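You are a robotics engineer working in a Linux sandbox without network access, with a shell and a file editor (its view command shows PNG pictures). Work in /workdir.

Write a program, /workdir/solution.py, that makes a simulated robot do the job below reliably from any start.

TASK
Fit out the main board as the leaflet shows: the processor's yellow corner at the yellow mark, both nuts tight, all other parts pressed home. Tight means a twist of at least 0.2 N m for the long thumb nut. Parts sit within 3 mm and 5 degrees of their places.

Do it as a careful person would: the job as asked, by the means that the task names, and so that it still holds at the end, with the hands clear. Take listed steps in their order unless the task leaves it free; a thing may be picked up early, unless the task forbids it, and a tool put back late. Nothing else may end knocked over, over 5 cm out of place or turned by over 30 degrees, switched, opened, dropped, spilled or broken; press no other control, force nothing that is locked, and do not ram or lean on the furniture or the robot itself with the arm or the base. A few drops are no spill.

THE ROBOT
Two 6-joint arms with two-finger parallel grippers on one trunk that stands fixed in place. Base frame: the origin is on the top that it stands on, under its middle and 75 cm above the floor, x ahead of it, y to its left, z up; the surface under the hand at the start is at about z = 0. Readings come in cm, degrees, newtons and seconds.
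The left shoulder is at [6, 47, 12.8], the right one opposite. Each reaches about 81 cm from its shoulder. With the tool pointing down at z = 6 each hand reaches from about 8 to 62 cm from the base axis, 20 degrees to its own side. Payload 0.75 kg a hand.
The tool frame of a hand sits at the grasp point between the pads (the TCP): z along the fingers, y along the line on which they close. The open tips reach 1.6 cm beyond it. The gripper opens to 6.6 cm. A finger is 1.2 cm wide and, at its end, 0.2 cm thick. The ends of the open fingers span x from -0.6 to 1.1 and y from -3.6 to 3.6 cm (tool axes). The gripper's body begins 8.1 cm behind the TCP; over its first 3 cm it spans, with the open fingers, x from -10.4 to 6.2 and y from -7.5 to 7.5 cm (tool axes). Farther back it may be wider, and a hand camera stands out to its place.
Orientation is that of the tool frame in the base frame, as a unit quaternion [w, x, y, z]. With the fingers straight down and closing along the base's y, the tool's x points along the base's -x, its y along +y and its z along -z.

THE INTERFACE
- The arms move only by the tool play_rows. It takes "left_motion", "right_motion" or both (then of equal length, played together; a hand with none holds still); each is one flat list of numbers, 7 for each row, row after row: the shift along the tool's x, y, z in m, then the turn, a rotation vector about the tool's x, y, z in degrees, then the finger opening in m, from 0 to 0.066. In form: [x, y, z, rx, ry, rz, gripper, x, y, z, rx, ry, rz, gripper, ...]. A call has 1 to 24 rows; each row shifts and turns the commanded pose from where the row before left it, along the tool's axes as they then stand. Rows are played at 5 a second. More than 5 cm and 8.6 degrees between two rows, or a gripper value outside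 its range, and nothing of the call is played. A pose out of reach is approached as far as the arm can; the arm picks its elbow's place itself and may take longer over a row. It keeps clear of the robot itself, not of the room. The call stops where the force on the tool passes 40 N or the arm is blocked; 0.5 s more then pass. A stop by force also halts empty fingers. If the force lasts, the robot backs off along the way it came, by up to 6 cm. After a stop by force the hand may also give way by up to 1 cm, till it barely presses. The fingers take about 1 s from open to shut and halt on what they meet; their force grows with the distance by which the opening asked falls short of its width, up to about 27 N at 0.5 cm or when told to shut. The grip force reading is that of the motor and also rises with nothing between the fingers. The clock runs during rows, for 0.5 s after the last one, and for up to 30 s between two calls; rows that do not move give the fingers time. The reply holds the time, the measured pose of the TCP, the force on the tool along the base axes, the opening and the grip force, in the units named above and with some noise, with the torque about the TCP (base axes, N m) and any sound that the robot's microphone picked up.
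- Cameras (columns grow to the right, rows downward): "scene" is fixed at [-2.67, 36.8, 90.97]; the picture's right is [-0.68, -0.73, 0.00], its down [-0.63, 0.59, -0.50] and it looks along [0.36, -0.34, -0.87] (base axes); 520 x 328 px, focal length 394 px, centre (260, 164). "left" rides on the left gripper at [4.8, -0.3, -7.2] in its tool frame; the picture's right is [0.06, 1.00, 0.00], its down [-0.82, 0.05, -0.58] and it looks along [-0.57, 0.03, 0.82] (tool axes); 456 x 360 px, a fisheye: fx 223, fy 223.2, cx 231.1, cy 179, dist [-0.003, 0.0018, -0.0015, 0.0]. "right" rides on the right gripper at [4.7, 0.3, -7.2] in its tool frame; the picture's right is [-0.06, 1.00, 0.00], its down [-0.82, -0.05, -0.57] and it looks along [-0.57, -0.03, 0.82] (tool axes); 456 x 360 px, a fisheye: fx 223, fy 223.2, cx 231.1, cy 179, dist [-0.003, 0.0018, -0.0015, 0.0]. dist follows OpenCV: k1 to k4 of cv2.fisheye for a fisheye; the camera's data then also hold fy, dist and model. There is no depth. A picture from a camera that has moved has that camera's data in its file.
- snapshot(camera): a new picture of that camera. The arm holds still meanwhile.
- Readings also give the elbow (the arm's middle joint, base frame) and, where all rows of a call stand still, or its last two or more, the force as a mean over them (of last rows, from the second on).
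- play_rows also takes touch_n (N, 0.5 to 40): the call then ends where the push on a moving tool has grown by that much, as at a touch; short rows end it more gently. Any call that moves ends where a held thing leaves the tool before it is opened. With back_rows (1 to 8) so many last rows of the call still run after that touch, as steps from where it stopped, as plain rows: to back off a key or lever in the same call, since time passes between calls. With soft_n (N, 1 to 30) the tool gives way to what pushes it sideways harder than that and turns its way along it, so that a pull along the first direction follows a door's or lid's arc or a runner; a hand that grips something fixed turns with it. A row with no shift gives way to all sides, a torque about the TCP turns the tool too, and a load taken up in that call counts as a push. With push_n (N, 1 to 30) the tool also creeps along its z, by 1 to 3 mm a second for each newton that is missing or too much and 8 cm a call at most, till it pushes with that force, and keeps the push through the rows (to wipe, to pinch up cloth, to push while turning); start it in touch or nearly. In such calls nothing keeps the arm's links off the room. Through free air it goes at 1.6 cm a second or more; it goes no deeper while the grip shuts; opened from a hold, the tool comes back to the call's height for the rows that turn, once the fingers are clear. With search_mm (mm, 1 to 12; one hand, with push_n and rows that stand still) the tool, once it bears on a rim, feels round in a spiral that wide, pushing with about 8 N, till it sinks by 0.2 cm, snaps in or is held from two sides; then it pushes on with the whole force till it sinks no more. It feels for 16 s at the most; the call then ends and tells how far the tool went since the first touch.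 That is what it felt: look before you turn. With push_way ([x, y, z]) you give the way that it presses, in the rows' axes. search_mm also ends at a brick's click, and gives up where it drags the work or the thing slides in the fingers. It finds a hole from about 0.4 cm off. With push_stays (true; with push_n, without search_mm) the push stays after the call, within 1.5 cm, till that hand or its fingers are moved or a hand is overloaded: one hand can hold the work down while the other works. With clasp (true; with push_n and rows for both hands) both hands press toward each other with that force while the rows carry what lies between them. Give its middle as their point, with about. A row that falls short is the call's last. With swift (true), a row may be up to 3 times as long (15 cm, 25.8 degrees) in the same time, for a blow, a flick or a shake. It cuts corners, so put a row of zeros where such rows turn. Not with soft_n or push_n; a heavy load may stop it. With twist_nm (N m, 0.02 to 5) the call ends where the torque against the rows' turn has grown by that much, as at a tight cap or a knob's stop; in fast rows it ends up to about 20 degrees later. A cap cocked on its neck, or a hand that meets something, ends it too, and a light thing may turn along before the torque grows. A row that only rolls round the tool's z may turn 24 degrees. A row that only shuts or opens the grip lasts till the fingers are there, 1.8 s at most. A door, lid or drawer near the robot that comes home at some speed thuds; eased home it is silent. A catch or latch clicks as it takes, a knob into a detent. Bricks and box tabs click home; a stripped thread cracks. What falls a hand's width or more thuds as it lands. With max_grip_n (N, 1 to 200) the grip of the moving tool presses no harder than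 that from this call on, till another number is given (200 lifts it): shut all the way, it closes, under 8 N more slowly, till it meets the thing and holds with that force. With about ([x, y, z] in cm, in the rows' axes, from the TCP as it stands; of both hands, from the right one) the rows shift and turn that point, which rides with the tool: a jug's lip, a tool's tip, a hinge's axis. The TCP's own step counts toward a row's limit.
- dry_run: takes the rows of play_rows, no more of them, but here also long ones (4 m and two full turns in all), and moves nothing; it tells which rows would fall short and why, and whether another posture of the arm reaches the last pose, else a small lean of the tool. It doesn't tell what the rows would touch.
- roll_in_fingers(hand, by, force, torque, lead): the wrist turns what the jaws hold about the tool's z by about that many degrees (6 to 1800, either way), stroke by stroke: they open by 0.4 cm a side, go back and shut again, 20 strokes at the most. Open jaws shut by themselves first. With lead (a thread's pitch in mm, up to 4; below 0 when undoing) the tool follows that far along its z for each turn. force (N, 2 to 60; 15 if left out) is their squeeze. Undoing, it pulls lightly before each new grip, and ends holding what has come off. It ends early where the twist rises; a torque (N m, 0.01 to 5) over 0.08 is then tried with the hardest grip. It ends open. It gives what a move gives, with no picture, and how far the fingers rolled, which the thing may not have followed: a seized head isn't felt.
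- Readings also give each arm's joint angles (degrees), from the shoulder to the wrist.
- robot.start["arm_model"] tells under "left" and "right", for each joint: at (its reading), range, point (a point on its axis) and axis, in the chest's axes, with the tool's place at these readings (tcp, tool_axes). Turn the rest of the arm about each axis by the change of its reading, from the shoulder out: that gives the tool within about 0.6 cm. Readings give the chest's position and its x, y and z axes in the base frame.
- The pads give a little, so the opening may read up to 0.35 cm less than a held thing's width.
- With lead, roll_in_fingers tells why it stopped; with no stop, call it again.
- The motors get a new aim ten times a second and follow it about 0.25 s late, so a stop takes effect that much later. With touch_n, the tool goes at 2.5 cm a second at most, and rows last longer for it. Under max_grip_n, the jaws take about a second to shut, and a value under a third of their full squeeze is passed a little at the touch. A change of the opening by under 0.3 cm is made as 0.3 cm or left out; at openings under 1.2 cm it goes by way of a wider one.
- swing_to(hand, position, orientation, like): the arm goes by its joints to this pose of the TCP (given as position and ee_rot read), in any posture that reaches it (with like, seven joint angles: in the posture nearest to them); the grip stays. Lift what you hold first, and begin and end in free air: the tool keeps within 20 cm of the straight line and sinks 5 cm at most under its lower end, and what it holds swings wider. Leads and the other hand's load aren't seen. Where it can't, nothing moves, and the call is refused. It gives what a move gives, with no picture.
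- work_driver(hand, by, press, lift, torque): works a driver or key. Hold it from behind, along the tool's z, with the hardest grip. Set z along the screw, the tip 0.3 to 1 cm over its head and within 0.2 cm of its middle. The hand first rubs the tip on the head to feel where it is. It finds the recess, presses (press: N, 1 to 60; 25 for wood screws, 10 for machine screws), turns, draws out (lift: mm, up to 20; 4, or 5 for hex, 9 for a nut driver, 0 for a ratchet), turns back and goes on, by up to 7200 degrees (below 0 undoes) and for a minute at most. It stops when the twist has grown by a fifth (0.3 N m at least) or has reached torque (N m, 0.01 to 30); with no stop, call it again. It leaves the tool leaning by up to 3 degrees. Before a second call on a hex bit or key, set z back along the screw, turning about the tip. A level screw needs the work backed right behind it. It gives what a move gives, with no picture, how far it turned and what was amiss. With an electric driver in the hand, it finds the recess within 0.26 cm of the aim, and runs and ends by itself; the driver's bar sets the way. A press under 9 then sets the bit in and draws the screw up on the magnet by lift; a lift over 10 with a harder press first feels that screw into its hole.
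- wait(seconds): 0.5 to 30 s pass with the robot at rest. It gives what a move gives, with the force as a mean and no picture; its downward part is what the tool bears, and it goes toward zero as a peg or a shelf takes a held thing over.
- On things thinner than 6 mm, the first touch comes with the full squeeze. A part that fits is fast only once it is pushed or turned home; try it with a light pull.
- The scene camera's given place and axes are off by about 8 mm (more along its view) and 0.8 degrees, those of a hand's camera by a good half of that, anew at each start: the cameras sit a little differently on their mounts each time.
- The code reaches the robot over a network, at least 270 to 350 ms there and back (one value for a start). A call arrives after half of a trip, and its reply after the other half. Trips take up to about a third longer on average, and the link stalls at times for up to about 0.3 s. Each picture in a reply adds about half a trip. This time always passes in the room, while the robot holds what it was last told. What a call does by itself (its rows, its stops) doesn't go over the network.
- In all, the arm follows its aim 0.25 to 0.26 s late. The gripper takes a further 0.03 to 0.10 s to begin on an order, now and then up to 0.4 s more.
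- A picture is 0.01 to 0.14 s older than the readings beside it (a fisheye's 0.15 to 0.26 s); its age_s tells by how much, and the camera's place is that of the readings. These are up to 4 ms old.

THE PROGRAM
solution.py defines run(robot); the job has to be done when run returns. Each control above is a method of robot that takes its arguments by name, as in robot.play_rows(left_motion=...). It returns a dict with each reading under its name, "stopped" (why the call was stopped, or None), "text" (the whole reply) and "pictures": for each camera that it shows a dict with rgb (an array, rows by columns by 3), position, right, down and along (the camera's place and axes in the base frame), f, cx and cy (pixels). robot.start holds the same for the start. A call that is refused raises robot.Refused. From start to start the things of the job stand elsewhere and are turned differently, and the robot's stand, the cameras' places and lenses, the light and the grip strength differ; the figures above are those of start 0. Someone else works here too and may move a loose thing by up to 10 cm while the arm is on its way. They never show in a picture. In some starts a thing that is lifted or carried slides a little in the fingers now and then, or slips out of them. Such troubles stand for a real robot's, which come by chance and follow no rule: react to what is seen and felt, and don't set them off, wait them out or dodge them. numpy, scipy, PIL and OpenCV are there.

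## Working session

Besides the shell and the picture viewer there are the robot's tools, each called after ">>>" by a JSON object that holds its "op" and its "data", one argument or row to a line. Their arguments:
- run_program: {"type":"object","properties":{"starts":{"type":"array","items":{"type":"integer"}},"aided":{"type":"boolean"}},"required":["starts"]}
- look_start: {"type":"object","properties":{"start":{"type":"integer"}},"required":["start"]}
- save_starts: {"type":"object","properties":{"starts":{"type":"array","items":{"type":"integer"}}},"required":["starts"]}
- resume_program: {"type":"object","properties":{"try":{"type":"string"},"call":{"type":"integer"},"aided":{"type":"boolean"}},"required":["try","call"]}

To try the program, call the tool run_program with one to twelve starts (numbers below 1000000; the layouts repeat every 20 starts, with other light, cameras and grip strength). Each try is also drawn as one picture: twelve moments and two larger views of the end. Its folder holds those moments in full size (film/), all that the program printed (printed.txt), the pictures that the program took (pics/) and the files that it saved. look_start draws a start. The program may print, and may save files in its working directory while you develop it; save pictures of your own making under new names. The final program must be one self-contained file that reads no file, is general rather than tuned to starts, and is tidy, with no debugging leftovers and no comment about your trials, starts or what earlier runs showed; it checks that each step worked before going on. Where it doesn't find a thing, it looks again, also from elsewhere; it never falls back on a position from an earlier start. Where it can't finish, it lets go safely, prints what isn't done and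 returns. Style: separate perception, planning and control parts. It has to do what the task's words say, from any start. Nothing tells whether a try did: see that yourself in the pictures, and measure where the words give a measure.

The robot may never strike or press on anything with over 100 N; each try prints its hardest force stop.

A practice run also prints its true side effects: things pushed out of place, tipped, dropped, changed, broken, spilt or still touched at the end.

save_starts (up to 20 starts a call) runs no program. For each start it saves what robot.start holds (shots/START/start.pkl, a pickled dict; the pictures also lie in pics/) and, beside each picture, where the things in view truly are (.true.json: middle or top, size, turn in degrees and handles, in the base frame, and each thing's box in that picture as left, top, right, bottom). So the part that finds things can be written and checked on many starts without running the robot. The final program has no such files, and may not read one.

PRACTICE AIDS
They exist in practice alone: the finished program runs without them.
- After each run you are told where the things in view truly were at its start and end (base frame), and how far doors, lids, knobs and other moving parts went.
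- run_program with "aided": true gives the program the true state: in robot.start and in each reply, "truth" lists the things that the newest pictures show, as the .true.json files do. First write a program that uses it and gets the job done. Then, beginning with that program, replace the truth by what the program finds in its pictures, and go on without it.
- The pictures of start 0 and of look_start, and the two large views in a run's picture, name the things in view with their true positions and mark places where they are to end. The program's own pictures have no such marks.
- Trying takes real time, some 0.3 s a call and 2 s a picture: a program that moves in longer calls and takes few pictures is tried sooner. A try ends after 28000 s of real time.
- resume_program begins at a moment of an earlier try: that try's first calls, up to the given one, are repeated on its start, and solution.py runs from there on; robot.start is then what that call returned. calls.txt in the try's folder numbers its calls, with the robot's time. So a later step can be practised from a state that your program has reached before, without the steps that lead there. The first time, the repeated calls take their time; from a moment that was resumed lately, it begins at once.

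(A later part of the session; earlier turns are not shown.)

```bash
cd /workdir/src; cat a_geometry.py b_models.py c_kinematics.py
```

```text
import functools
import itertools
from dataclasses import dataclass, field

import cv2
import numpy as np
from scipy.spatial import ConvexHull
from scipy.spatial.transform import Rotation

# ======================================================================================
# Geometry. Lengths are in cm; a pose is a 4 x 4 matrix.
# ======================================================================================

X, Y, Z = np.eye(3)


def unit(v):
    v = np.asarray(v, float)
    return v / (np.linalg.norm(v, axis=-1, keepdims=True) + 1e-12)


def rot(v):
    """Rotation matrix of a rotation vector in radians."""
    return cv2.Rodrigues(np.asarray(v, float))[0]


def turn(axis, degrees):
    return rot(unit(axis) * np.radians(degrees))


def rotvec(R):
    return Rotation.from_matrix(R[:3, :3]).as_rotvec()


def angle(R):
    """Angle of a rotation in degrees."""
    return np.degrees(np.arccos(np.clip((np.trace(R[:3, :3]) - 1) / 2, -1, 1)))


def between(a, b):
    """Smallest rotation that turns direction a into direction b."""
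    axis = np.cross(unit(a), unit(b))
    return rot(unit(axis) * np.arctan2(np.linalg.norm(axis), unit(a) @ unit(b)))


def pose(R=np.eye(3), p=(0, 0, 0)):
    M = np.eye(4)
    M[:3, :3], M[:3, 3] = R, p
    return M


def shift(p):
    return pose(p=p)


def inv(M):
    return pose(M[:3, :3].T, -M[:3, :3].T @ M[:3, 3])


def apply(M, points):
    return np.asarray(points) @ M[:3, :3].T + M[:3, 3]


def nudge(M, d):
    """Pose M shifted by d[:3] and turned about its own origin by d[3:], in world axes."""
    return pose(rot(d[3:]) @ M[:3, :3], M[:3, 3] + d[:3])


def difference(A, B):
    """The nudge that takes B to A."""
    return np.r_[A[:3, 3] - B[:3, 3], rotvec(A[:3, :3] @ B[:3, :3].T)]


def blend(A, B, s):
    return nudge(A, s * difference(B, A))


class Piece:
    """A convex body between two rings of corners."""

    def __init__(self, low, high, colour):
        low, high = np.asarray(low, float), np.asarray(high, float)
        n = len(low)
        nxt = np.roll(np.arange(n), -1)
        self.colour = np.array(colour, float)
        self.corners = np.vstack([low, high])
        self.centre = self.corners.mean(0)
        self.radius = np.linalg.norm(self.corners - self.centre, axis=1).max()
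        sides = np.cross(high[nxt] - low, high - low[nxt])
        caps = [np.cross(r - r[0], r[nxt] - r[0]).sum(0) for r in (low, high)]
        normals = unit(np.vstack([sides, caps]))
        on = np.vstack([(low + high + low[nxt] + high[nxt]) / 4, low.mean(0), high.mean(0)])
        self.normals = normals * np.sign(((on - self.centre) * normals).sum(1))[:, None]
        self.offsets = (on * self.normals).sum(1)
        self.round = n > 8
        self.edges = [edge for i in range(n) for edge in (
            (i, nxt[i], i, n, False), (n + i, n + nxt[i], i, n + 1, False), (i, n + i, i, (i - 1) % n, self.round))]


def prism(outline, z0, z1, colour):
    outline = np.asarray(outline, float)
    return Piece(np.c_[outline, np.full(len(outline), z0)], np.c_[outline, np.full(len(outline), z1)], colour)


def box(x, y, length, width, z0, z1, colour):
    corners = np.array([[-1, -1], [1, -1], [1, 1], [-1, 1]]) * [length / 2, width / 2] + [x, y]
    return prism(corners, z0, z1, colour)


def disc(x, y, diameter, z0, z1, colour, sides=16):
    a = (np.arange(sides) + 0.5) * 2 * np.pi / sides
    return prism(np.c_[np.cos(a), np.sin(a)] * diameter / 2 * (1 + 3.3 / sides ** 2) + [x, y], z0, z1, colour)


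def frame(x, y, length, width, wall, z0, z1, colour):
    """Four walls round a pocket; length and width are the outer ones."""
    return [box(x + s * (length - wall) / 2, y, wall, width, z0, z1, colour) for s in (-1, 1)] + \
           [box(x, y + s * (width - wall) / 2, length, wall, z0, z1, colour) for s in (-1, 1)]


class Solid:
    """A union of convex pieces, with points spread along its edges."""

    def __init__(self, pieces, spacing=0.15):
        self.pieces = pieces
        self.corners = np.vstack([p.corners for p in pieces])
        self.low, self.high = self.corners.min(0), self.corners.max(0)
        self.centres = np.array([p.centre for p in pieces])
        self.radii = np.array([p.radius for p in pieces])
        self.radius = np.linalg.norm(self.corners, axis=1).max()
        rows, first = [], 0
        for piece in pieces:
            for i, j, a, b, smooth in piece.edges:
                count = max(1, round(np.linalg.norm(piece.corners[i] - piece.corners[j]) / spacing))
                rows += [(first + i, first + j, (k + 0.5) / count, smooth, *piece.normals[a], *piece.normals[b])
                         for k in range(count)]
            first += len(piece.corners)
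        rows = np.array(rows)
        self.ends, self.share, self.smooth = rows[:, :2].astype(int), rows[:, 2:3], rows[:, 3] > 0
        self.flanks = rows[:, 4:].reshape(-1, 2, 3)
        start, end = self.corners[self.ends[:, 0]], self.corners[self.ends[:, 1]]
        self.points, self.tangents = start + self.share * (end - start), unit(end - start)

    def clearance(self, points, reach=3.0):
        """Roughly how far each point (own axes) is from the solid, up to reach; below 0 inside."""
        gap = np.full(len(points), reach)
        low, high = points.min(0) - reach, points.max(0) + reach
        for piece in self.pieces:
            if (piece.corners.max(0) > low).all() and (piece.corners.min(0) < high).all():
                gap = np.minimum(gap, (points @ piece.normals.T - piece.offsets).max(1))
        return gap


@dataclass
class Hits:
    """What rays meet first: distance, index of the body, its colour, the face's normal and a number for the face."""
    depth: np.ndarray
    body: np.ndarray
    colour: np.ndarray
    normal: np.ndarray
    face: np.ndarray


def cast(bodies, origin, rays):
    """Casts unit rays from one origin at (solid, pose) pairs."""
    n = len(rays)
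    hits = Hits(np.full(n, 1e3), np.full(n, -1), np.full((n, 3), 255.0), np.zeros((n, 3)), np.full(n, -1))
    for index, (solid, M) in enumerate(bodies):
        o, v = apply(inv(M), origin), rays @ M[:3, :3]
        towards = solid.centres - o
        cone = np.sqrt(np.maximum((towards ** 2).sum(1) - solid.radii ** 2, 0))
        near = towards @ v.T >= np.where(cone > 0, cone, -1e3)[:, None]
        for k in np.flatnonzero(near.any(1)):
            piece, chosen = solid.pieces[k], np.flatnonzero(near[k])
            slope = piece.normals @ v[chosen].T
            t = (piece.offsets - piece.normals @ o)[:, None] / np.where(np.abs(slope) < 1e-9, 1e-9, slope)
            entry = np.where(slope <= -1e-9, t, -1e3)
            enter = entry.max(0)
            ok = (enter > 0) & (enter < np.where(slope > -1e-9, t, 1e3).min(0)) & (enter < hits.depth[chosen])
            side, chosen = entry[:, ok].argmax(0), chosen[ok]
            hits.depth[chosen], hits.body[chosen], hits.colour[chosen] = enter[ok], index, piece.colour
            hits.normal[chosen] = piece.normals[side] @ M[:3, :3].T
            hits.face[chosen] = (index * 256 + k) * 32 + side
    return hits
# ======================================================================================
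# Models. The world frame is the kit's: its origin lies on the table under the middle of
# the board, x runs toward the leaflet, y toward the card slots, z up.
# ======================================================================================

MAT_TOP, BOARD_TOP = 0.8, 3.0

TABLE, MAT, LAMINATE = (122, 160, 195), (200, 194, 175), (68, 84, 98)
SLATE, STEEL, IVORY, GOLD = (140, 154, 167), (205, 209, 211), (222, 220, 210), (205, 172, 80)
GREY, BLACK, WHITE, SILVER = (105, 110, 114), (66, 68, 69), (240, 240, 238), (180, 185, 187)
YELLOW, BRASS, BRONZE, ORANGE = (248, 215, 72), (205, 168, 75), (185, 148, 66), (245, 145, 65)
RED, GREEN, TEAL, BLUE, PURPLE = (208, 80, 75), (75, 158, 95), (64, 183, 179), (92, 136, 215), (150, 103, 205)


def board_pieces():
    z = BOARD_TOP
    pieces = [box(0, 0, 19.0, 24.4, z - 0.16, z, LAMINATE), box(0, 0, 20.4, 25.8, MAT_TOP, 2.0, (160, 163, 160))]
    for y in (10.48, 7.27, 4.06):
        pieces += frame(6.65, y, 2.2, 1.2, 0.25, z, z + 0.76, SLATE)
    for y in (-0.77, -4.48, -8.19):
        pieces += frame(8.14, y, 1.03, 1.8, 0.25, z, z + 0.76, STEEL)
    pieces += frame(0.44, 4.04, 2.0, 2.0, 0.24, z, z + 0.76, SLATE) + frame(-5.98, 4.74, 1.4, 1.4, 0.24, z, z + 0.76, SLATE)
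    for y in (10.47, 7.46):
        pieces += frame(-3.48, y, 5.7, 0.82, 0.3, z, z + 0.7, IVORY)
    for x in (-4.68, -7.48):
        pieces += frame(x, -4.49, 0.8, 13.6, 0.26, z, z + 0.7, SLATE)
    pieces += [box(2.25, -4.49, 4.82, 4.82, z, z + 0.38, (75, 75, 78)), box(2.25, -4.49, 3.22, 3.22, z, z + 0.39, GOLD)]
    for a, b in itertools.product((-1, 1), repeat=2):
        pieces += [box(2.25 + 2.24 * a, -4.49 + 1.8 * b, 0.36, 1.23, z + 0.38, z + 0.68, STEEL),
                   box(2.25 + 1.8 * a, -4.49 + 2.24 * b, 1.23, 0.36, z + 0.38, z + 0.68, STEEL)]
    for y in (0.51, -9.49):
        pieces += [disc(2.25, y, 1.2, z, z + 0.9, (190, 192, 196)), disc(2.25, y, 0.57, z, z + 2.4, (200, 200, 205))]
    pieces += [box(2.44, 9.26, 1.16, 3.26, z, z + 0.01, WHITE),
               prism([(-0.98, -1.06), (-0.98, -2.43), (0.39, -1.06)], z, z + 0.01, YELLOW)]
    for y in -1.2 - 1.1 * np.arange(7):
        pieces += [disc(-2.36, y, 0.66, z, z + 0.76, (50, 55, 70), 10), disc(-2.36, y, 0.66, z + 0.76, z + 0.78, (200, 205, 230), 10)]
    return pieces


def mat_pieces():
    z = MAT_TOP
    pieces = [box(-1.5, 0, 32, 74, 0, z, MAT), box(-15.95, 0, 1.85, 15, z, z + 0.01, (228, 218, 107))]
    holders = [(-11, y, 1.55, 2.3) for y in (20, 26, 32)] + [(-4, y, 2.7, 1.7) for y in (20, 26, 32)]
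    for x, y, length, width in holders + [(3.5, 20, 1.9, 1.9), (9.5, 20, 2.5, 2.5)]:
        pieces += frame(x, y, length, width, 0.49, z, z + 0.86, GREY)
    for y in (28, 33.5):
        pieces += frame(7, y, 7.5, 1.3, 0.51, z, z + 0.7, GREY)
        pieces += [box(7 + 3.4 * a, y + 0.3 * b, 0.78, 0.38, z, z + 2.05, GREY) for a in (-1, 1) for b in (-1, 1)]
    for x in (-9.5, -14.1):
        pieces += [box(x, -25, 1.2, 13.9, z, z + 0.7, BLACK)]
        pieces += [box(x + 0.58 * a, -25 + 6.13 * b, 0.4, 0.8, z, z + 2.17, BLACK) for a in (-1, 1) for b in (-1, 1)]
    pieces += [box(-3.9, -19.5, 2.4, 2.4, z, z + 0.8, GREY)]
    return pieces + [disc(2.5, y, 0.5, z, z + 1.15, GREY) for y in (-17.5, -22.7)]


KIT = Solid(board_pieces() + mat_pieces(), 0.3)
STANDS = Solid([disc(3, 0, 15, 0, 8, BLACK), disc(3, 0, 7, 0, 60, BLACK)] + [disc(6, y, 20, 0, 16, BLACK) for y in (-47, 47)], 100)
GROUND = [(Solid([box(0, 0, 200, 300, -1, 0, TABLE)], 1000), np.eye(4))]

# The hand, in the tool's frame. A finger's sections are z, then x from and to, then y from and to, counted from the opening.
TIP = np.array([0.35, 0, 1.58])
CAMERA_PLACE = np.array([4.8, 0, -7.2])
WIDEST = 6.6
FINGER = np.array([(1.58, -0.16, 0.86, 0.02, 0.2), (-3.0, -1.9, 1.72, 0.39, 2.07), (-4.2, -2.5, 2.6, 0.48, 2.5),
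                   (-5.4, -2.9, 2.8, 0.56, 2.7), (-7.7, -2.3, 2.2, 0.6, 2.7)])
HAND_BODY = [box(0, 0, 5.2, 14.8, -10.0, -7.7, BLACK), box(-0.9, -0.2, 5.4, 4.4, -13.5, -10.0, BLACK),
             disc(0, 0, 7.6, -22.0, -13.5, BLACK, 8),
             Piece(*[[(5.7, y, -7.4), (6.5, y, -8.8), (5.2, y, -9.7), (4.3, y, -8.3)] for y in (-1.0, 1.0)], BLACK),
             Piece(*[[(-10.6, y, -9.6), (-11.8, y, -12.0), (-7.6, y, -14.0), (-3.6, y, -13.6), (-3.6, y, -11.6)]
                     for y in (-2.3, 2.3)], BLACK)]


def finger_pieces(opening, sections=FINGER):
    rings = [[[(x, s * (opening / 2 + y), z) for x, y in ((x0, y0), (x1, y0), (x1, y1), (x0, y1))]
              for z, x0, x1, y0, y1 in sections] for s in (-1, 1)]
    return [Piece(a, b, (45, 45, 47)) for finger in rings for a, b in zip(finger, finger[1:])]


@dataclass(eq=False)
class Kind:
    """A kind of part. Its origin is the middle of its underside, and seated its axes are the kit's.

    grips: where fingers can pinch it, as middle, closing axis and width. turns: how many ways round it fits.
    entry: how far above its seat it first meets its socket. tell: the colour that gives it away.
    forces: the pushes to try till it snaps home. packed: the places in the kit that are made for it."""
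    solid: Solid
    tell: tuple
    grips: list
    turns: int
    entry: float
    forces: tuple = (10, 16)
    packed: list = field(default_factory=list)

    def symmetries(self):
        return np.array([pose(turn(Z, 360 * k / self.turns)) for k in range(self.turns)])

    def middle(self):
        return (self.solid.low + self.solid.high) / 2

    def rolls(self):
        return self.solid.pieces[0].round

    def rests(self):
        """The poses in which it stands firmly on level ground at z = 0, with its middle over the origin."""
        rests = []
        for *down, offset in ConvexHull(self.solid.corners).equations:
            R = between(down, -Z) if down[2] < 0.999 else turn(X, 180)
            if all(M[2, :3] @ S[:3, :3] @ R[2] < 0.995 for M in rests for S in self.symmetries()) and self.firmness(R) > 0.11:
                rests.append(pose(R, [*(-R @ self.middle())[:2], -offset]))
        return rests

    def firmness(self, R):
        """The slope at which it tips over when it stands turned by R."""
        volumes = [ConvexHull(piece.corners).volume for piece in self.solid.pieces]
        corners = (self.solid.corners - np.average(self.solid.centres, 0, volumes)) @ R.T
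        base = cv2.convexHull(corners[corners[:, 2] < corners[:, 2].min() + 0.02, :2].astype(np.float32))
        return cv2.pointPolygonTest(base, (0, 0), True) / -corners[:, 2].min()


def module(colour):
    pieces = [box(0, 0, 2.18, 1.32, 0.7, 2.3, colour), box(0, 0, 1.6, 0.58, 0, 0.7, BLACK)]
    return Kind(Solid(pieces), colour, [((0, 0, 1.55), X, 2.18), ((0, 0, 1.55), Y, 1.32), ((0, 0, 1.15), Z, 2.3)], 2, 0.7)


def plug(colour):
    pieces = [box(0, 0, 1.13, 1.7, 0.68, 3.05, colour), box(0, 0, 0.46, 1.22, 0, 0.68, SILVER)]
    return Kind(Solid(pieces), colour, [((0, 0, 2.0), X, 1.13), ((0, 0, 2.0), Y, 1.7), ((0, 0, 1.52), Z, 3.05)], 2, 0.7)


def card(colour):
    pieces = [box(0, 0, 7.6, 0.15, 0.59, 4.6, colour), box(0, 0, 7.6, 0.78, 4.6, 5.4, colour), box(0, 0, 5.0, 0.15, 0, 0.59, GOLD),
              box(2.9, -0.66, 1.8, 1.18, 2.65, 4.37, SILVER), box(-1.2, -0.12, 1.6, 0.1, 1.77, 3.37, BLACK),
              box(-0.94, 0.12, 1.0, 0.1, 1.7, 2.7, BLACK)]
    grips = [((x, 0, 4.9), Y, 0.78) for x in (-2.8, -1.4, 0, 2.8)] + [((x, 0, 2.7), Z, 5.4) for x in (-1.8, 0, 1.8)]
    grips += [((x, 0, 3.0), Z, 4.81) for x in (-3.25, 3.25)] + [((2.9, -0.65, 3.5), X, 1.8)]
    return Kind(Solid(pieces, 0.2), colour, grips, 1, 0.6, (12, 18), [(7, y, 1.0) for y in (28, 33.5)])


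def processor():
    corner = prism([(-1.56, 1.56), (-1.56, 0.21), (-0.21, 1.56)], 0.17, 0.51, YELLOW)
    pieces = [box(0, 0, 3.8, 3.8, 0, 0.17, GREEN), box(0, 0, 3.14, 3.14, 0.17, 0.5, SILVER), corner]
    return Kind(Solid(pieces), GREEN, [((0, 0, 0.1), axis, 3.8) for axis in (X, Y)], 1, 0.3, (), [(-3.9, -19.5, 1.6)])


def beeper():
    pieces = [disc(0, 0, 1.38, 0.68, 2.08, BLACK, 24), box(0, 0, 0.8, 0.8, 0, 0.68, BLACK)]
    return Kind(Solid(pieces, 0.1), BLACK, [((0, 0, 1.45), turn(Z, a) @ X, 1.38) for a in range(0, 90, 15)], 4, 0.7)


def cooler():
    pieces = [box(0, 0, 2.4, 2.4, 0.7, 2.08, BRONZE), box(0, 0, 1.4, 1.4, 0, 0.7, BLACK)]
    return Kind(Solid(pieces, 0.1), BRONZE, [((0, 0, 1.4), X, 2.4), ((0, 0, 1.04), Z, 2.08)], 4, 0.7)


def heat_sink():
    pieces = frame(0, 0, 6.03, 6.03, 0.28, 2.65, 2.97, STEEL) + [box(0, 0, 5.9, 5.7, 0.4, 2.65, GREY), box(0, 0, 1.8, 12, 0, 0.4, STEEL)]
    pieces += [box(0, 0, 6.03, 6.03, 0, 0.4, STEEL)] + [box(0, y, 6.03, 0.16, 0.4, 2.65, STEEL) for y in (-2.935, 2.935)]
    pieces += [disc(0, y, 0.7, 0, 0.41, GREY, 10) for y in (-5, 5)]
    return Kind(Solid(pieces, 0.25), SILVER, [((0, 0, 1.8), axis, 6.03) for axis in (X, Y)], 2, 1.5, ())


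def nut():
    pieces = [disc(0, 0, 2.4, 2.6, 3.7, BRASS, 24), disc(0, 0, 1.37, 0, 2.6, BRASS, 24), disc(0, 0, 0.6, -0.001, 3.701, (60, 45, 20), 10)]
    return Kind(Solid(pieces), BRASS, [((0, 0, 3.15), X, 2.4), ((0, 0, 1.5), X, 1.37)], 24, 1.15, (), [(2.5, y, 0.8) for y in (-17.5, -22.7)])


def fan():
    pieces = [box(0, 0, 5.4, 5.4, 0, 1.48, BLACK), disc(0, 0, 1.6, 0.1, 1.49, WHITE)]
    return Kind(Solid(pieces, 0.2), BLACK, [((0, 0, 0.85), X, 5.4)], 4, 0.4)


def memory():
    pieces = [box(0, 0, 0.72, 13.25, 0.65, 3.3, BLUE), box(0, 0, 0.15, 13.0, 0, 0.65, GOLD), box(0, -4.21, 0.74, 3.04, 1.8, 3.31, WHITE)]
    grips = [((0, y, 2.5), X, 0.72) for y in (-3, 0, 3)] + [((0, y, 1.65), Z, 3.3) for y in (-3, 0, 3)]
    return Kind(Solid(pieces, 0.3), BLUE, grips, 1, 0.65, (16, 24), [(x, -25, 1.0) for x in (-9.5, -14.1)])


PROCESSOR, SINK, NUT, FAN, MEMORY, YELLOW_PLUG = processor(), heat_sink(), nut(), fan(), memory(), plug(YELLOW)

# The leaflet's steps in their order: name, kind and seat.
STEPS = [
    ("processor", PROCESSOR, (2.25, -4.49, 3.39)),
    ("beeper", beeper(), (-5.98, 4.74, 3.06)),
    ("chipset cooler", cooler(), (0.44, 4.04, 3.06)),
    ("teal module", module(TEAL), (6.65, 4.06, 3.06)),
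    ("purple module", module(PURPLE), (6.65, 7.27, 3.06)),
    ("orange module", module(ORANGE), (6.65, 10.48, 3.06)),
    ("white plug", plug(WHITE), (8.14, -8.19, 3.06)),
    ("first yellow plug", YELLOW_PLUG, (8.14, -4.48, 3.06)),
    ("second yellow plug", YELLOW_PLUG, (8.14, -0.77, 3.06)),
    ("heat sink", SINK, (2.25, -4.49, 3.9)),
    ("first nut", NUT, (2.25, 0.51, 4.36)),
    ("second nut", NUT, (2.25, -9.49, 4.36)),
    ("fan", FAN, (2.25, -4.49, 6.5)),
    ("first memory module", MEMORY, (-4.68, -4.49, 3.06)),
    ("second memory module", MEMORY, (-7.48, -4.49, 3.06)),
    ("red card", card(RED), (-3.48, 7.46, 3.08)),
    ("green card", card(GREEN), (-3.48, 10.47, 3.08)),
]
# ======================================================================================
# The arms' kinematics
# ======================================================================================

MOVING_JOINTS = [0, 1, 3, 4, 5, 6]
DOWN = np.diag([-1.0, 1.0, -1.0])


def about(axis, angles):
    """Rotation matrices about coordinate axis 0, 1 or 2, for an array of angles."""
    R = np.zeros(np.shape(angles) + (3, 3))
    i, j = (axis + 1) % 3, (axis + 2) % 3
    R[..., axis, axis] = 1
    R[..., i, i] = R[..., j, j] = np.cos(angles)
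    R[..., j, i] = np.sin(angles)
    R[..., i, j] = -np.sin(angles)
    return R


class Chain:
    """One arm as its motors read it, in the base frame. All methods take arrays of postures or poses."""

    FLANGE = turn(Y, 90)
    OUTPOSTS = np.array([(0, 0, 1.5), (0, -4, -2), (0, 4, -2), (0, -7, -9), (0, 7, -9), (6, 0, -8.5), (-11, 0, -11), (0, 0, -14), (0, 0, -20)])

    def __init__(self, model, chest):
        at, ranges, points, axes = (np.array(model[k], float)[MOVING_JOINTS] for k in ("at", "range", "point", "axis"))
        hand = np.sign(axes[0, 2])
        self.signs = np.array([hand, 1, 1, hand, 1, hand])
        self.low, self.high = np.radians(ranges.T)
        self.shoulder = points[1] + chest
        upper = points[2] - points[1]
        self.upper = np.linalg.norm(upper)
        self.rake = np.arctan2(upper @ np.cross(axes[1], Z), upper[2]) - np.radians(at[1])
        self.fore = np.linalg.norm(points[4] - points[2])
        self.hand = np.linalg.norm(model["tcp"] - points[4])

    def links(self, q):
        """Elbow, wrist, the forearm's and the wrist's axes and the tool's pose."""
        q = np.moveaxis(np.asarray(q, float), -1, 0)
        waist = about(2, q[0])
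        elbow = self.shoulder + self.upper * (waist @ about(1, q[1] + self.rake))[..., 2]
        forearm = waist @ about(1, q[1] + q[2] - np.pi / 2) @ about(0, q[3])
        wrist = elbow + self.fore * forearm[..., 0]
        M = np.zeros(q.shape[1:] + (4, 4))
        M[..., :3, :3] = forearm @ about(1, q[4]) @ about(0, q[5]) @ self.FLANGE
        M[..., :3, 3], M[..., 3, 3] = wrist + self.hand * M[..., :3, 2], 1
        return elbow, wrist, waist, forearm, M

    def forward(self, q):
        return self.links(q)[-1]

    def inverse(self, M):
        """The posture with the elbow up and the wrist bent down; out of reach the elbow is NaN."""
        w = M[..., :3, 3] - self.hand * M[..., :3, 2] - self.shoulder
        out, span = np.hypot(w[..., 0], w[..., 1]), np.linalg.norm(w, axis=-1)
        with np.errstate(invalid="ignore"):
            raised = np.arccos((self.upper ** 2 + span ** 2 - self.fore ** 2) / (2 * self.upper * span))
            bend = np.arccos((span ** 2 - self.upper ** 2 - self.fore ** 2) / (2 * self.upper * self.fore))
        q0 = np.arctan2(w[..., 1], w[..., 0])
        q1 = np.arctan2(out, w[..., 2]) - raised - self.rake
        q2 = bend + self.rake
        R = np.swapaxes(about(2, q0) @ about(1, q1 + q2 - np.pi / 2), -1, -2) @ M[..., :3, :3] @ self.FLANGE.T
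        q3, q5 = np.arctan2(R[..., 1, 0], -R[..., 2, 0]), np.arctan2(R[..., 0, 1], R[..., 0, 2])
        return np.stack([q0, q1, q2, q3, np.arccos(np.clip(R[..., 0, 0], -1, 1)), q5], -1)

    def margin(self, q):
        """About how many degrees a posture keeps from the joints' ends, a stretched elbow, a straight wrist and the arm itself."""
        low = np.maximum(self.low, np.radians([-77, -90, 26, -100, 12, -180]))
        high = np.minimum(self.high, np.radians([77, 90, 170, 100, 180, 180]))
        margin = np.array(np.degrees(np.nan_to_num(np.minimum(q - low, high - q), nan=-1.0).min(-1)))
        folded = (margin > 0) & (q[..., 2] > np.radians(125))
        elbow, _, _, _, M = self.links(q[folded])
        points = self.OUTPOSTS @ np.swapaxes(M[:, :3, :3], 1, 2) + M[:, None, :3, 3] - self.shoulder
        upper = (elbow - self.shoulder)[:, None] / self.upper
        along = (points * upper).sum(-1, keepdims=True).clip(0, self.upper)
        gaps = np.minimum(np.linalg.norm(points - along * upper, axis=-1) - 7.5, np.linalg.norm(points + 11 * Z, axis=-1) - 14.5)
        margin[folded] = np.minimum(margin[folded], 3 * gaps.min(1, initial=99))
        return margin

    def load(self, q):
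        """Roughly the torques that the arm's own weight puts on its joints, in N m."""
        elbow, wrist, waist, forearm, M = self.links(q)
        hand = M[..., :3, 3] - 11 * M[..., :3, 2] - 0.8 * M[..., :3, 0]
        masses = [(1, 0.8, (self.shoulder + elbow) / 2), (2, 0.75, (elbow + wrist) / 2), (5, 0.8, hand)]
        joints = [(self.shoulder, waist[..., 2]), (self.shoulder, waist[..., 1]), (elbow, waist[..., 1]),
                  (wrist, forearm[..., 0]), (wrist, forearm[..., 1]), (wrist, M[..., :3, 2])]
        return np.stack([sum((np.cross(centre - point, -0.098 * mass * Z) * axis).sum(-1)
                             for last, mass, centre in masses if last >= j)
                         for j, (point, axis) in enumerate(joints)], -1)
```

```bash
cd /workdir/src; cat p_arm.py q_worker.py
```

```text
# ======================================================================================
# Control: one arm
# ======================================================================================


class Trouble(Exception):
    """A step did not work out."""


class Arm:
    """Drives one arm through postures, allowing for the slack that friction leaves between aim and joint."""

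    LEVER = np.array([50, 50, 35, 20, 20, 5])
    STIFFNESS = np.array([300, 300, 260, 100, 90, 50])

    def __init__(self, robot, side, chain):
        self.robot, self.side, self.chain = robot, side, chain
        self.read(robot.start)
        self.aim, self.bias = self.q.copy(), np.zeros(6)
        self.opening = WIDEST

    def read(self, reply):
        self.reply = reply
        self.q = self.chain.inverse(read_pose(reply, self.side))
        self.width = reply[self.side + "_width"]
        self.force = np.array(reply[self.side + "_force"])

    def heard(self, *sounds):
        return any(sound in self.reply["text"].partition("heard")[2] for sound in sounds)

    def slack(self, q):
        return np.radians([0.1, 0.115 * self.chain.load(q)[1], 0.36, 0.1, 0.16, 0.13])

    def rows(self, aims, still):
        rows, last = [], self.chain.forward(self.aim)
        for M in self.chain.forward(np.reshape(aims, (-1, 6))):
            step, last = inv(last) @ M, M
            rows.append(np.round([*step[:3, 3] / 100, *np.degrees(rotvec(step)), self.opening / 100], 8))
        return rows + [[0, 0, 0, 0, 0, 0, self.opening / 100]] * still

    def play(self, aims, still=1, **options):
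        """Plays one row for each aim; tells whether all of them ran."""
        rows = self.rows(aims, still)
        for first in range(0, len(rows), 24):
            motion = [float(value) for row in rows[first:first + 24] for value in row]
            self.read(self.robot.play_rows(**{self.side + "_motion": motion}, **options))
            if self.reply["stopped"] or "out of reach" in self.reply["text"]:
                self.aim = self.q.copy()
                return False
        self.aim = np.array(aims[-1]) if len(aims) else self.aim
        return True

    def follow(self, path, pace=3.5, still=1, **options):
        """Moves through the postures of a path, at no more than pace cm a row."""
        start, slack = self.q.copy(), self.slack(path[-1])
        joint, aim, way, aims = start, self.aim, np.zeros(6), []
        for q in between_postures([start] + list(path), 0.004):
            moved = np.abs(q - joint) * self.LEVER > 0.03
            way, joint = np.where(moved, np.sign(q - joint), way), np.where(moved, q, joint)
            aim = np.where(way * (q - joint) >= 0, q, joint) + way * slack + self.bias
            aims.append(np.where(way != 0, aim, self.aim))
        aims, last, chosen = between_postures([self.aim] + aims, 0.006), self.chain.forward(self.aim), []
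        for k, M in enumerate(self.chain.forward(aims)[:-1]):
            if np.linalg.norm(M[:3, 3] - last[:3, 3]) > pace or angle(inv(last) @ M) > min(6.5, 3 * pace + 1):
                chosen, last = chosen + [k], M
        if not self.play(aims[chosen + [-1]], still, **options):
            return False
        travel = np.degrees(np.abs(self.q - start))
        trust = np.where(way != 0, np.clip(0.4 + travel / 20, 0, 0.8), 0)
        self.bias += trust * np.clip(self.aim - self.q - way * slack - self.bias, -0.02, 0.02)
        return True

    def relax(self):
        """Commands the present pose outright: the arm stops bearing on anything, and its aim is known again."""
        self.aim = self.q + self.bias
        M = self.chain.forward(self.aim)
        x, y, z, w = Rotation.from_matrix(M[:3, :3]).as_quat().tolist()
        self.read(self.robot.swing_to(hand=self.side, position=M[:3, 3].tolist(), orientation=[w, x, y, z],
                                      like=self.reply[self.side + "_joint angles"]))

    def give(self, force):
        """How far the joints' aims must lead for the tool to push down with a force, and how far that takes its aim."""
        J = (self.chain.forward(self.q + 1e-4 * np.eye(6))[:, :3, 3] - self.chain.forward(self.q)[:3, 3]).T / 1e-4
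        lead = -force * J[2] / 100 / self.STIFFNESS
        return lead, J @ lead

    def seek(self, radius):
        """Lowers what the hand holds and feels round for a hole, leaning against the outward slide of the soft joints."""
        way = unit(self.give(9)[1] - 0.4 * Z) @ self.chain.forward(self.q)[:3, :3]
        self.play([], 4, push_n=9, push_way=way.tolist(), search_mm=radius)
        snapped = self.heard("snap")
        if not self.reply["stopped"]:
            self.relax()
        return snapped

    def bear(self, goal, force):
        """Heads for a posture, pushes straight down there and eases off again; tells whether something snapped home."""
        lead, rest = self.give(force)[0], goal + self.bias
        loaded = rest + lead + 0.5 * np.sign(lead) * self.slack(goal)
        self.play([*np.linspace(self.aim, rest, 3)[1:], *np.linspace(rest, loaded, 5)[1:], loaded, loaded, loaded, rest])
        return self.heard("snap")

    def spin(self, end, wait, **options):
        """Waits so many rows for the fingers, then turns the last joint alone to an angle; tells whether it got there."""
        goal = np.r_[self.aim[:5], end]
        count = 1 + int(abs(end - self.aim[5]) / np.radians(23))
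        return self.play([self.aim] * wait + list(np.linspace(self.aim, goal, count + 1)[1:]), **options)
# ======================================================================================
# Control: looking and moving
# ======================================================================================

SURVEY = {"left": [(0, 4), (0, 2), (13, 4), (13, 18), (12, 31), (-2, 32), (-2, 19), (-18, 31), (-19, 17), (-19, 3)],
          "right": [(0, -5), (0, -4), (13, -12), (12, -29), (1, -32), (0, -19), (-13, -25), (-19, -7)]}


class Body:
    """Both arms with their cameras. One arm works at a time, while the other waits at its own side."""

    def __init__(self, robot):
        start = robot.start
        chains = {side: Chain(start["arm_model"][side], np.array(start["chest position"])) for side in SIDES}
        self.robot, self.eyes, self.scene = robot, Eyes(start, chains), Scene()
        self.arms = {side: Arm(robot, side, chains[side]) for side in SIDES}
        self.rests = {side: chains[side].inverse(pose(turn(Z, -s * 30) @ DOWN, (30, s * 33, 24))) for side, s in zip(SIDES, (1, -1))}
        self.rng = np.random.default_rng(0)
        self.hold = None

    def tool(self, side):
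        return self.eyes.tool(side, self.arms[side].q)

    def picture(self, side):
        return self.robot.snapshot(camera=side)["pictures"][side]

    def look(self, side):
        if self.hold:
            self.hold.part.pose = self.hold.carried(self.tool(self.hold.side))
        return self.eyes.develop(side, self.picture(side), self.arms[side].width, self.scene.bodies() + [self.hand(other(side))])

    def hand(self, side):
        return Solid(HAND_BODY + finger_pieces(self.arms[side].width), 100), self.tool(side)

    def holds(self, side):
        return self.hold is not None and self.hold.side == side

    def room(self):
        return Room(self.scene, self.hold and self.hold.part)

    def swing(self, side, goal):
        arm, load = self.arms[side], None
        if self.holds(side):
            load = self.hold.carried(np.eye(4))
            load = apply(load, looks_of(self.hold.part.kind).outline + self.hold.part.kind.middle())
        if not arm.follow(route(self.eyes, self.room(), side, arm.q, goal, max(arm.opening, arm.width), load)):
            raise Trouble("the arm was stopped on its way")

    def park(self, side):
        if np.abs(self.arms[side].q - self.rests[side]).max() > 0.1:
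            self.swing(side, self.rests[side])

    def travel(self, side, goal):
        """Takes one arm to a posture, after the other has made way."""
        self.park(other(side))
        self.swing(side, goal)

    def glide(self, side, M, pace=1.5, **options):
        """Moves the tool straight to a pose."""
        now = self.tool(side)
        count = 1 + int(max(np.linalg.norm(M[:3, 3] - now[:3, 3]) / 0.7, angle(inv(now) @ M) / 4))
        path = self.eyes.posture(side, np.array([blend(now, M, s) for s in np.linspace(0, 1, count + 1)[1:]]))
        if not np.isfinite(path).all():
            raise Trouble("the place is out of reach")
        if not self.arms[side].follow(path, pace, **options):
            raise Trouble("the hand was stopped")

    def approach(self, side, M, stops, way=Z):
        """Moves in on a pose by steps that end so far before it, each taking up the error that the last one left."""
        for k, distance in enumerate(stops):
            left = (self.tool(side)[:3, 3] - M[:3, 3]) @ way
            if left > distance + 0.08:
                self.glide(side, shift(distance * way) @ M, 1.0 if k == 0 else 0.4)

    def rise(self, side, height):
        """Lifts the tool straight up, as far as the arm reaches."""
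        M, chain = self.tool(side), self.arms[side].chain
        while height > 1 and chain.margin(self.eyes.posture(side, shift(height * Z) @ M)) < -0.5:
            height -= 0.5
        self.glide(side, shift(height * Z) @ M, 0.8)

    def find_kit(self):
        for side in SIDES:
            self.eyes.see_fingers(side, self.robot.start["pictures"][side], self.arms[side].width)
            self.arms[side].relax()
        self.arms["right"].follow([self.rests["right"]])
        arm = self.arms["left"]
        for x, y in ((34, 8), (30, 18), (30, -2), (38, 0), (26, 8)):
            arm.follow([arm.chain.inverse(pose(turn(Y, 15) @ DOWN, (x, y, 19)))])
            picture = self.picture("left")
            if self.eyes.find_stand("left", picture, arm.width):
                self.eyes.develop("left", picture, arm.width, [])
                return
        raise Trouble("the board is not to be seen")

    def survey(self):
        """Views of the whole work place. Each picture is developed anew once all of them have taught the calibration."""
        room, taken = self.room(), []
        for side in SIDES:
            ways = []
            for x, y in SURVEY[side]:
                target, arm = np.array([x, y, 2.0]), self.arms[side]
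                goal = viewpoint(self.eyes, room, side, arm.q, target, 21, ways[-2:], self.rng, 1.6, 9)
                if goal is not None:
                    self.travel(side, goal)
                    picture = self.picture(side)
                    view = self.eyes.develop(side, picture, arm.width, self.scene.bodies())
                    ways.append(unit(view.pose[:3, 3] - target))
                    taken.append((side, picture, arm.width, self.scene.bodies(), not view.located))
        return [self.eyes.develop(*shot) for shot in taken]

    def close_views(self, place, count, distance):
        """Views of a place from different sides, taken by the nearer hand as far as it can."""
        views, room = [], self.room()
        sides = SIDES if apply(inv(self.eyes.calibration.base()), place)[1] > 0 else SIDES[::-1]
        for _ in range(count):
            ways = [unit(view.pose[:3, 3] - place) for view in views]
            for side in sides:
                goal = viewpoint(self.eyes, room, side, self.arms[side].q, place, distance, ways, self.rng)
                if goal is not None:
                    self.arms[side].opening = WIDEST
                    self.travel(side, goal)
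                    views.append(self.look(side))
                    break
        return views

    def locate(self, part):
        """Makes sure of where a part is: looks round its last known place, and failing that everywhere."""
        views = list(part.views)
        for attempt in range(4):
            if part.sure or (part.pose is not None and attempt > 1):
                return
            if part.place is None or (attempt == 2 and part.pose is None):
                views = self.survey()
            else:
                views += self.close_views(part.place, 2, 19 if part.pose is None else 13)
            part.pose = None
            find_parts(self.scene, [part], views, self.rng)
        if part.pose is None:
            raise Trouble("the part is not to be found")
```

```bash
cd /workdir/src; cat r_skills.py t_job.py
```

```text
# ======================================================================================
# Control: handling the parts
# ======================================================================================

HOVER = 3.0


class Hands(Body):
    """Takes parts up, sets them down, hands them over and puts them in."""

    def grip(self, side, opening):
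        arm = self.arms[side]
        arm.opening = opening
        arm.play([], 2)

    def close_on(self, side, part, grasp):
        tool = self.tool(side)
        self.grip(side, 0.0)
        if not -0.45 < self.arms[side].width - grasp.widths[0] < 0.25:
            self.grip(side, grasp.openings()[0])
            raise Trouble("the fingers did not meet the part as they should")
        return Hold(side, part, grasp, tool)

    def still_holds(self):
        hold = self.hold
        return self.arms[hold.side].width > max(hold.grasp.widths[0] - 0.6, 0.25)

    def see_held(self):
        hold = self.hold
        if not self.still_holds():
            raise Trouble("the part has left the fingers")
        view = self.look(hold.side)
        return hold.update(self.scene, view, self.tool(hold.side))

    def pick(self, part, move):
        side, grasp = move.side, move.grasp
        part.pose = move.site
        target = part.pose @ grasp.poses[0]
        openings = np.minimum(grasp.widths[0] + np.array([1.8, 1.3, LEEWAY]), WIDEST)
        fits = self.room().hand_gap(np.array([target] * 3), openings, 1) > 0
        self.arms[side].opening = openings[fits.argmax() if fits.any() else -1]
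        self.travel(side, self.eyes.posture(side, shift(HOVER * Z) @ target))
        view = self.look(side)
        if not confirm(self.scene, part, view):
            part.lose()
            part.views = [view]
            raise Trouble("the part is not where it was")
        if np.linalg.norm((part.pose - move.site)[:3] @ grasp.poses[0] @ [*TIP, 1]) > 0.35 or angle(inv(part.pose) @ move.site) > 8:
            return
        part.doubt()
        self.approach(side, part.pose @ grasp.poses[0], (1.3, 0.45, 0, 0))
        self.hold = self.close_on(side, part, grasp)
        self.rise(side, HOVER)
        self.see_held()

    def let_go(self):
        hold = self.hold
        hold.part.pose = hold.carried(self.tool(hold.side))
        hold.part.doubt()
        self.grip(hold.side, hold.grasp.openings()[0])
        self.hold = None
        self.rise(hold.side, HOVER)

    def hover_over(self, site, height):
        hold = self.hold
        self.travel(hold.side, self.eyes.posture(hold.side, shift(height * Z) @ hold.tool_for(site)))
        self.see_held()

    def stage(self, move):
        hold = self.hold
        self.hover_over(move.site, 2.0)
        self.approach(hold.side, hold.tool_for(move.site), (0.7, 0.2, -0.1))
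        self.let_go()
        if not confirm(self.scene, hold.part, self.look(hold.side)):
            hold.part.lose()

    def hand_over(self, move):
        hold, taker, grasp = self.hold, move.side, move.grasp
        part, giver = hold.part, hold.side
        self.travel(giver, self.eyes.posture(giver, hold.tool_for(move.site)))
        self.see_held()
        target = part.pose @ grasp.poses[0]
        back = -target[:3, 2]
        self.arms[taker].opening = min(grasp.widths[0] + 1.2, WIDEST)
        self.swing(taker, self.eyes.posture(taker, shift(7 * back) @ target))
        self.approach(taker, target, (3.5,), back)
        view = self.look(taker)
        fit = fit_pose([view], part.kind.solid, part.pose, surroundings(self.scene, part) + [self.hand(giver)], spread(0.15, 1.5))
        part.pose = fit.pose if fit.support > 0.4 else part.pose
        self.approach(taker, part.pose @ grasp.poses[0], (1.5, 0.5, 0), back)
        self.hold = self.close_on(taker, part, grasp)
        self.grip(giver, hold.grasp.openings()[0])
        self.glide(giver, self.tool(giver) @ shift(-6 * Z))
        self.see_held()

    def height_over(self, site):
        """How far the held part's foot is above its seat."""
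        return self.hold.carried(self.tool(self.hold.side))[2, 3] - site[2, 3]

    def lay_in(self, site):
        """Lowers a loose-fitting part between its guides, as far as the fingers can go."""
        hold = self.hold
        lifts = np.arange(0.05, 0.4, 0.05)
        tools = np.array([shift(lift * Z) @ hold.tool_for(site) for lift in lifts])
        lowest = lifts[np.argmax(np.r_[self.room().hand_gap(tools[:-1], hold.grasp.widths[0]), 0] >= 0)]
        for _ in range(4):
            self.approach(hold.side, hold.tool_for(site), (1.0, 0.5))
            if np.linalg.norm((hold.carried(self.tool(hold.side)) - site)[:2, 3]) < 0.08:
                break
            self.rise(hold.side, 0.9)
        self.approach(hold.side, hold.tool_for(site), (lowest - 0.05,))

    def feel_in(self, site):
        """Feels the held part into its socket; tells whether it snapped home."""
        hold = self.hold
        kind, arm = hold.part.kind, self.arms[hold.side]
        self.approach(hold.side, hold.tool_for(site), (kind.entry + 0.6, kind.entry + 0.12))
        snapped = arm.seek(3)
        if not snapped and self.height_over(site) > kind.entry - 0.22:
            hold.misses += 1
            raise Trouble("the part did not find its socket")
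        for force in kind.forces:
            snapped = snapped or arm.bear(self.eyes.posture(hold.side, hold.tool_for(site)), force)
        return snapped

    def screw_on(self, site):
        hold = self.hold
        side, arm = hold.side, self.arms[hold.side]
        low, high = arm.chain.low[5] + 0.15, arm.chain.high[5] - 0.15

        def centre(height):
            M = self.tool(side)
            self.glide(side, pose(between(M[:3, 2], -Z) @ M[:3, :3], site[:3, 3] + (height + TIP[2]) * Z), 0.4)

        centre(apply(self.tool(side), TIP[2] * Z)[2] - site[2, 3] - 0.1)
        for stroke in range(12):
            arm.opening = 0.0
            if not arm.spin(high, 3, twist_nm=0.3):
                break
            arm.opening = 3.2
            arm.spin(low, 3)
            centre(2.85)

    def put_in(self, move):
        hold, site = self.hold, move.site
        part = hold.part
        self.hover_over(site, part.kind.entry + 1.3)
        if part.kind is PROCESSOR:
            self.lay_in(site)
        elif not self.feel_in(site) and part.kind.forces:
            hold.misses += 1
            raise Trouble("the part did not snap home")
        if part.kind is NUT:
            self.screw_on(site)
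        self.let_go()
        if not confirm(self.scene, part, self.look(hold.side)):
            part.lose()
            raise Trouble("the part is not in its seat")

    def recover(self):
        """Brings the hands into free air and settles what they hold."""
        hold = self.hold
        if hold and not self.still_holds():
            hold.part.pose = hold.carried(self.tool(hold.side))
            hold.part.lose()
            self.hold = None
        for side in SIDES:
            if self.room().hand_gap(self.tool(side)[None], self.arms[side].width, 2)[0] < 1 or self.holds(side):
                self.rise(side, 2.0)
        if self.hold:
            self.see_held()
# ======================================================================================
# The job
# ======================================================================================


def is_seated(part, seat):
    return part.pose is not None and any(
        np.linalg.norm(part.middle() - apply(seat, part.kind.middle())) < 0.25 and angle(inv(seat @ S) @ part.pose) < 9
        for S in part.kind.symmetries())


class Job(Hands):
    """Works through the leaflet."""

    SETBACKS = 10

    def explore(self):
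        self.find_kit()
        views = self.survey()
        self.scene.map_ground(views, self.eyes.calibration.base())
        find_parts(self.scene, self.scene.parts, views, self.rng)

    def bring_home(self, part, seat, setbacks):
        planner = None
        for _ in range(10):
            if not self.hold:
                self.locate(part)
            planner = planner or Planner(self.eyes, self.scene, part, seat, lambda n: self.rng.uniform(0, 0.4 * setbacks, n))
            hold = self.hold
            move = planner.onward(hold.side, hold.grasp, hold.misses) if hold else planner.pick(part.pose)
            if move is None:
                raise Trouble("there is no way to its seat")
            if move.action == "pick":
                self.pick(part, move)
            elif move.action == "stage":
                self.stage(move)
            elif move.action == "hand over":
                self.hand_over(move)
            else:
                self.put_in(move)
                if not is_seated(part, seat):
                    raise Trouble("the part does not sit as it should")
                return
        raise Trouble("the part does not get nearer to its seat")

    def install(self, name, kind, seat):
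        """Does one step, trying again after a setback; tells whether it is done."""
        part = min((p for p in self.scene.parts if p.kind is kind and p.step is None), key=lambda p: (p.pose is None, not p.sure))
        for setbacks in range(self.SETBACKS):
            try:
                if setbacks:
                    self.recover()
                self.bring_home(part, seat, setbacks)
                part.pose, part.step = seat, name
                return True
            except Trouble as trouble:
                print(f"{name}: {trouble}")
        return False
```

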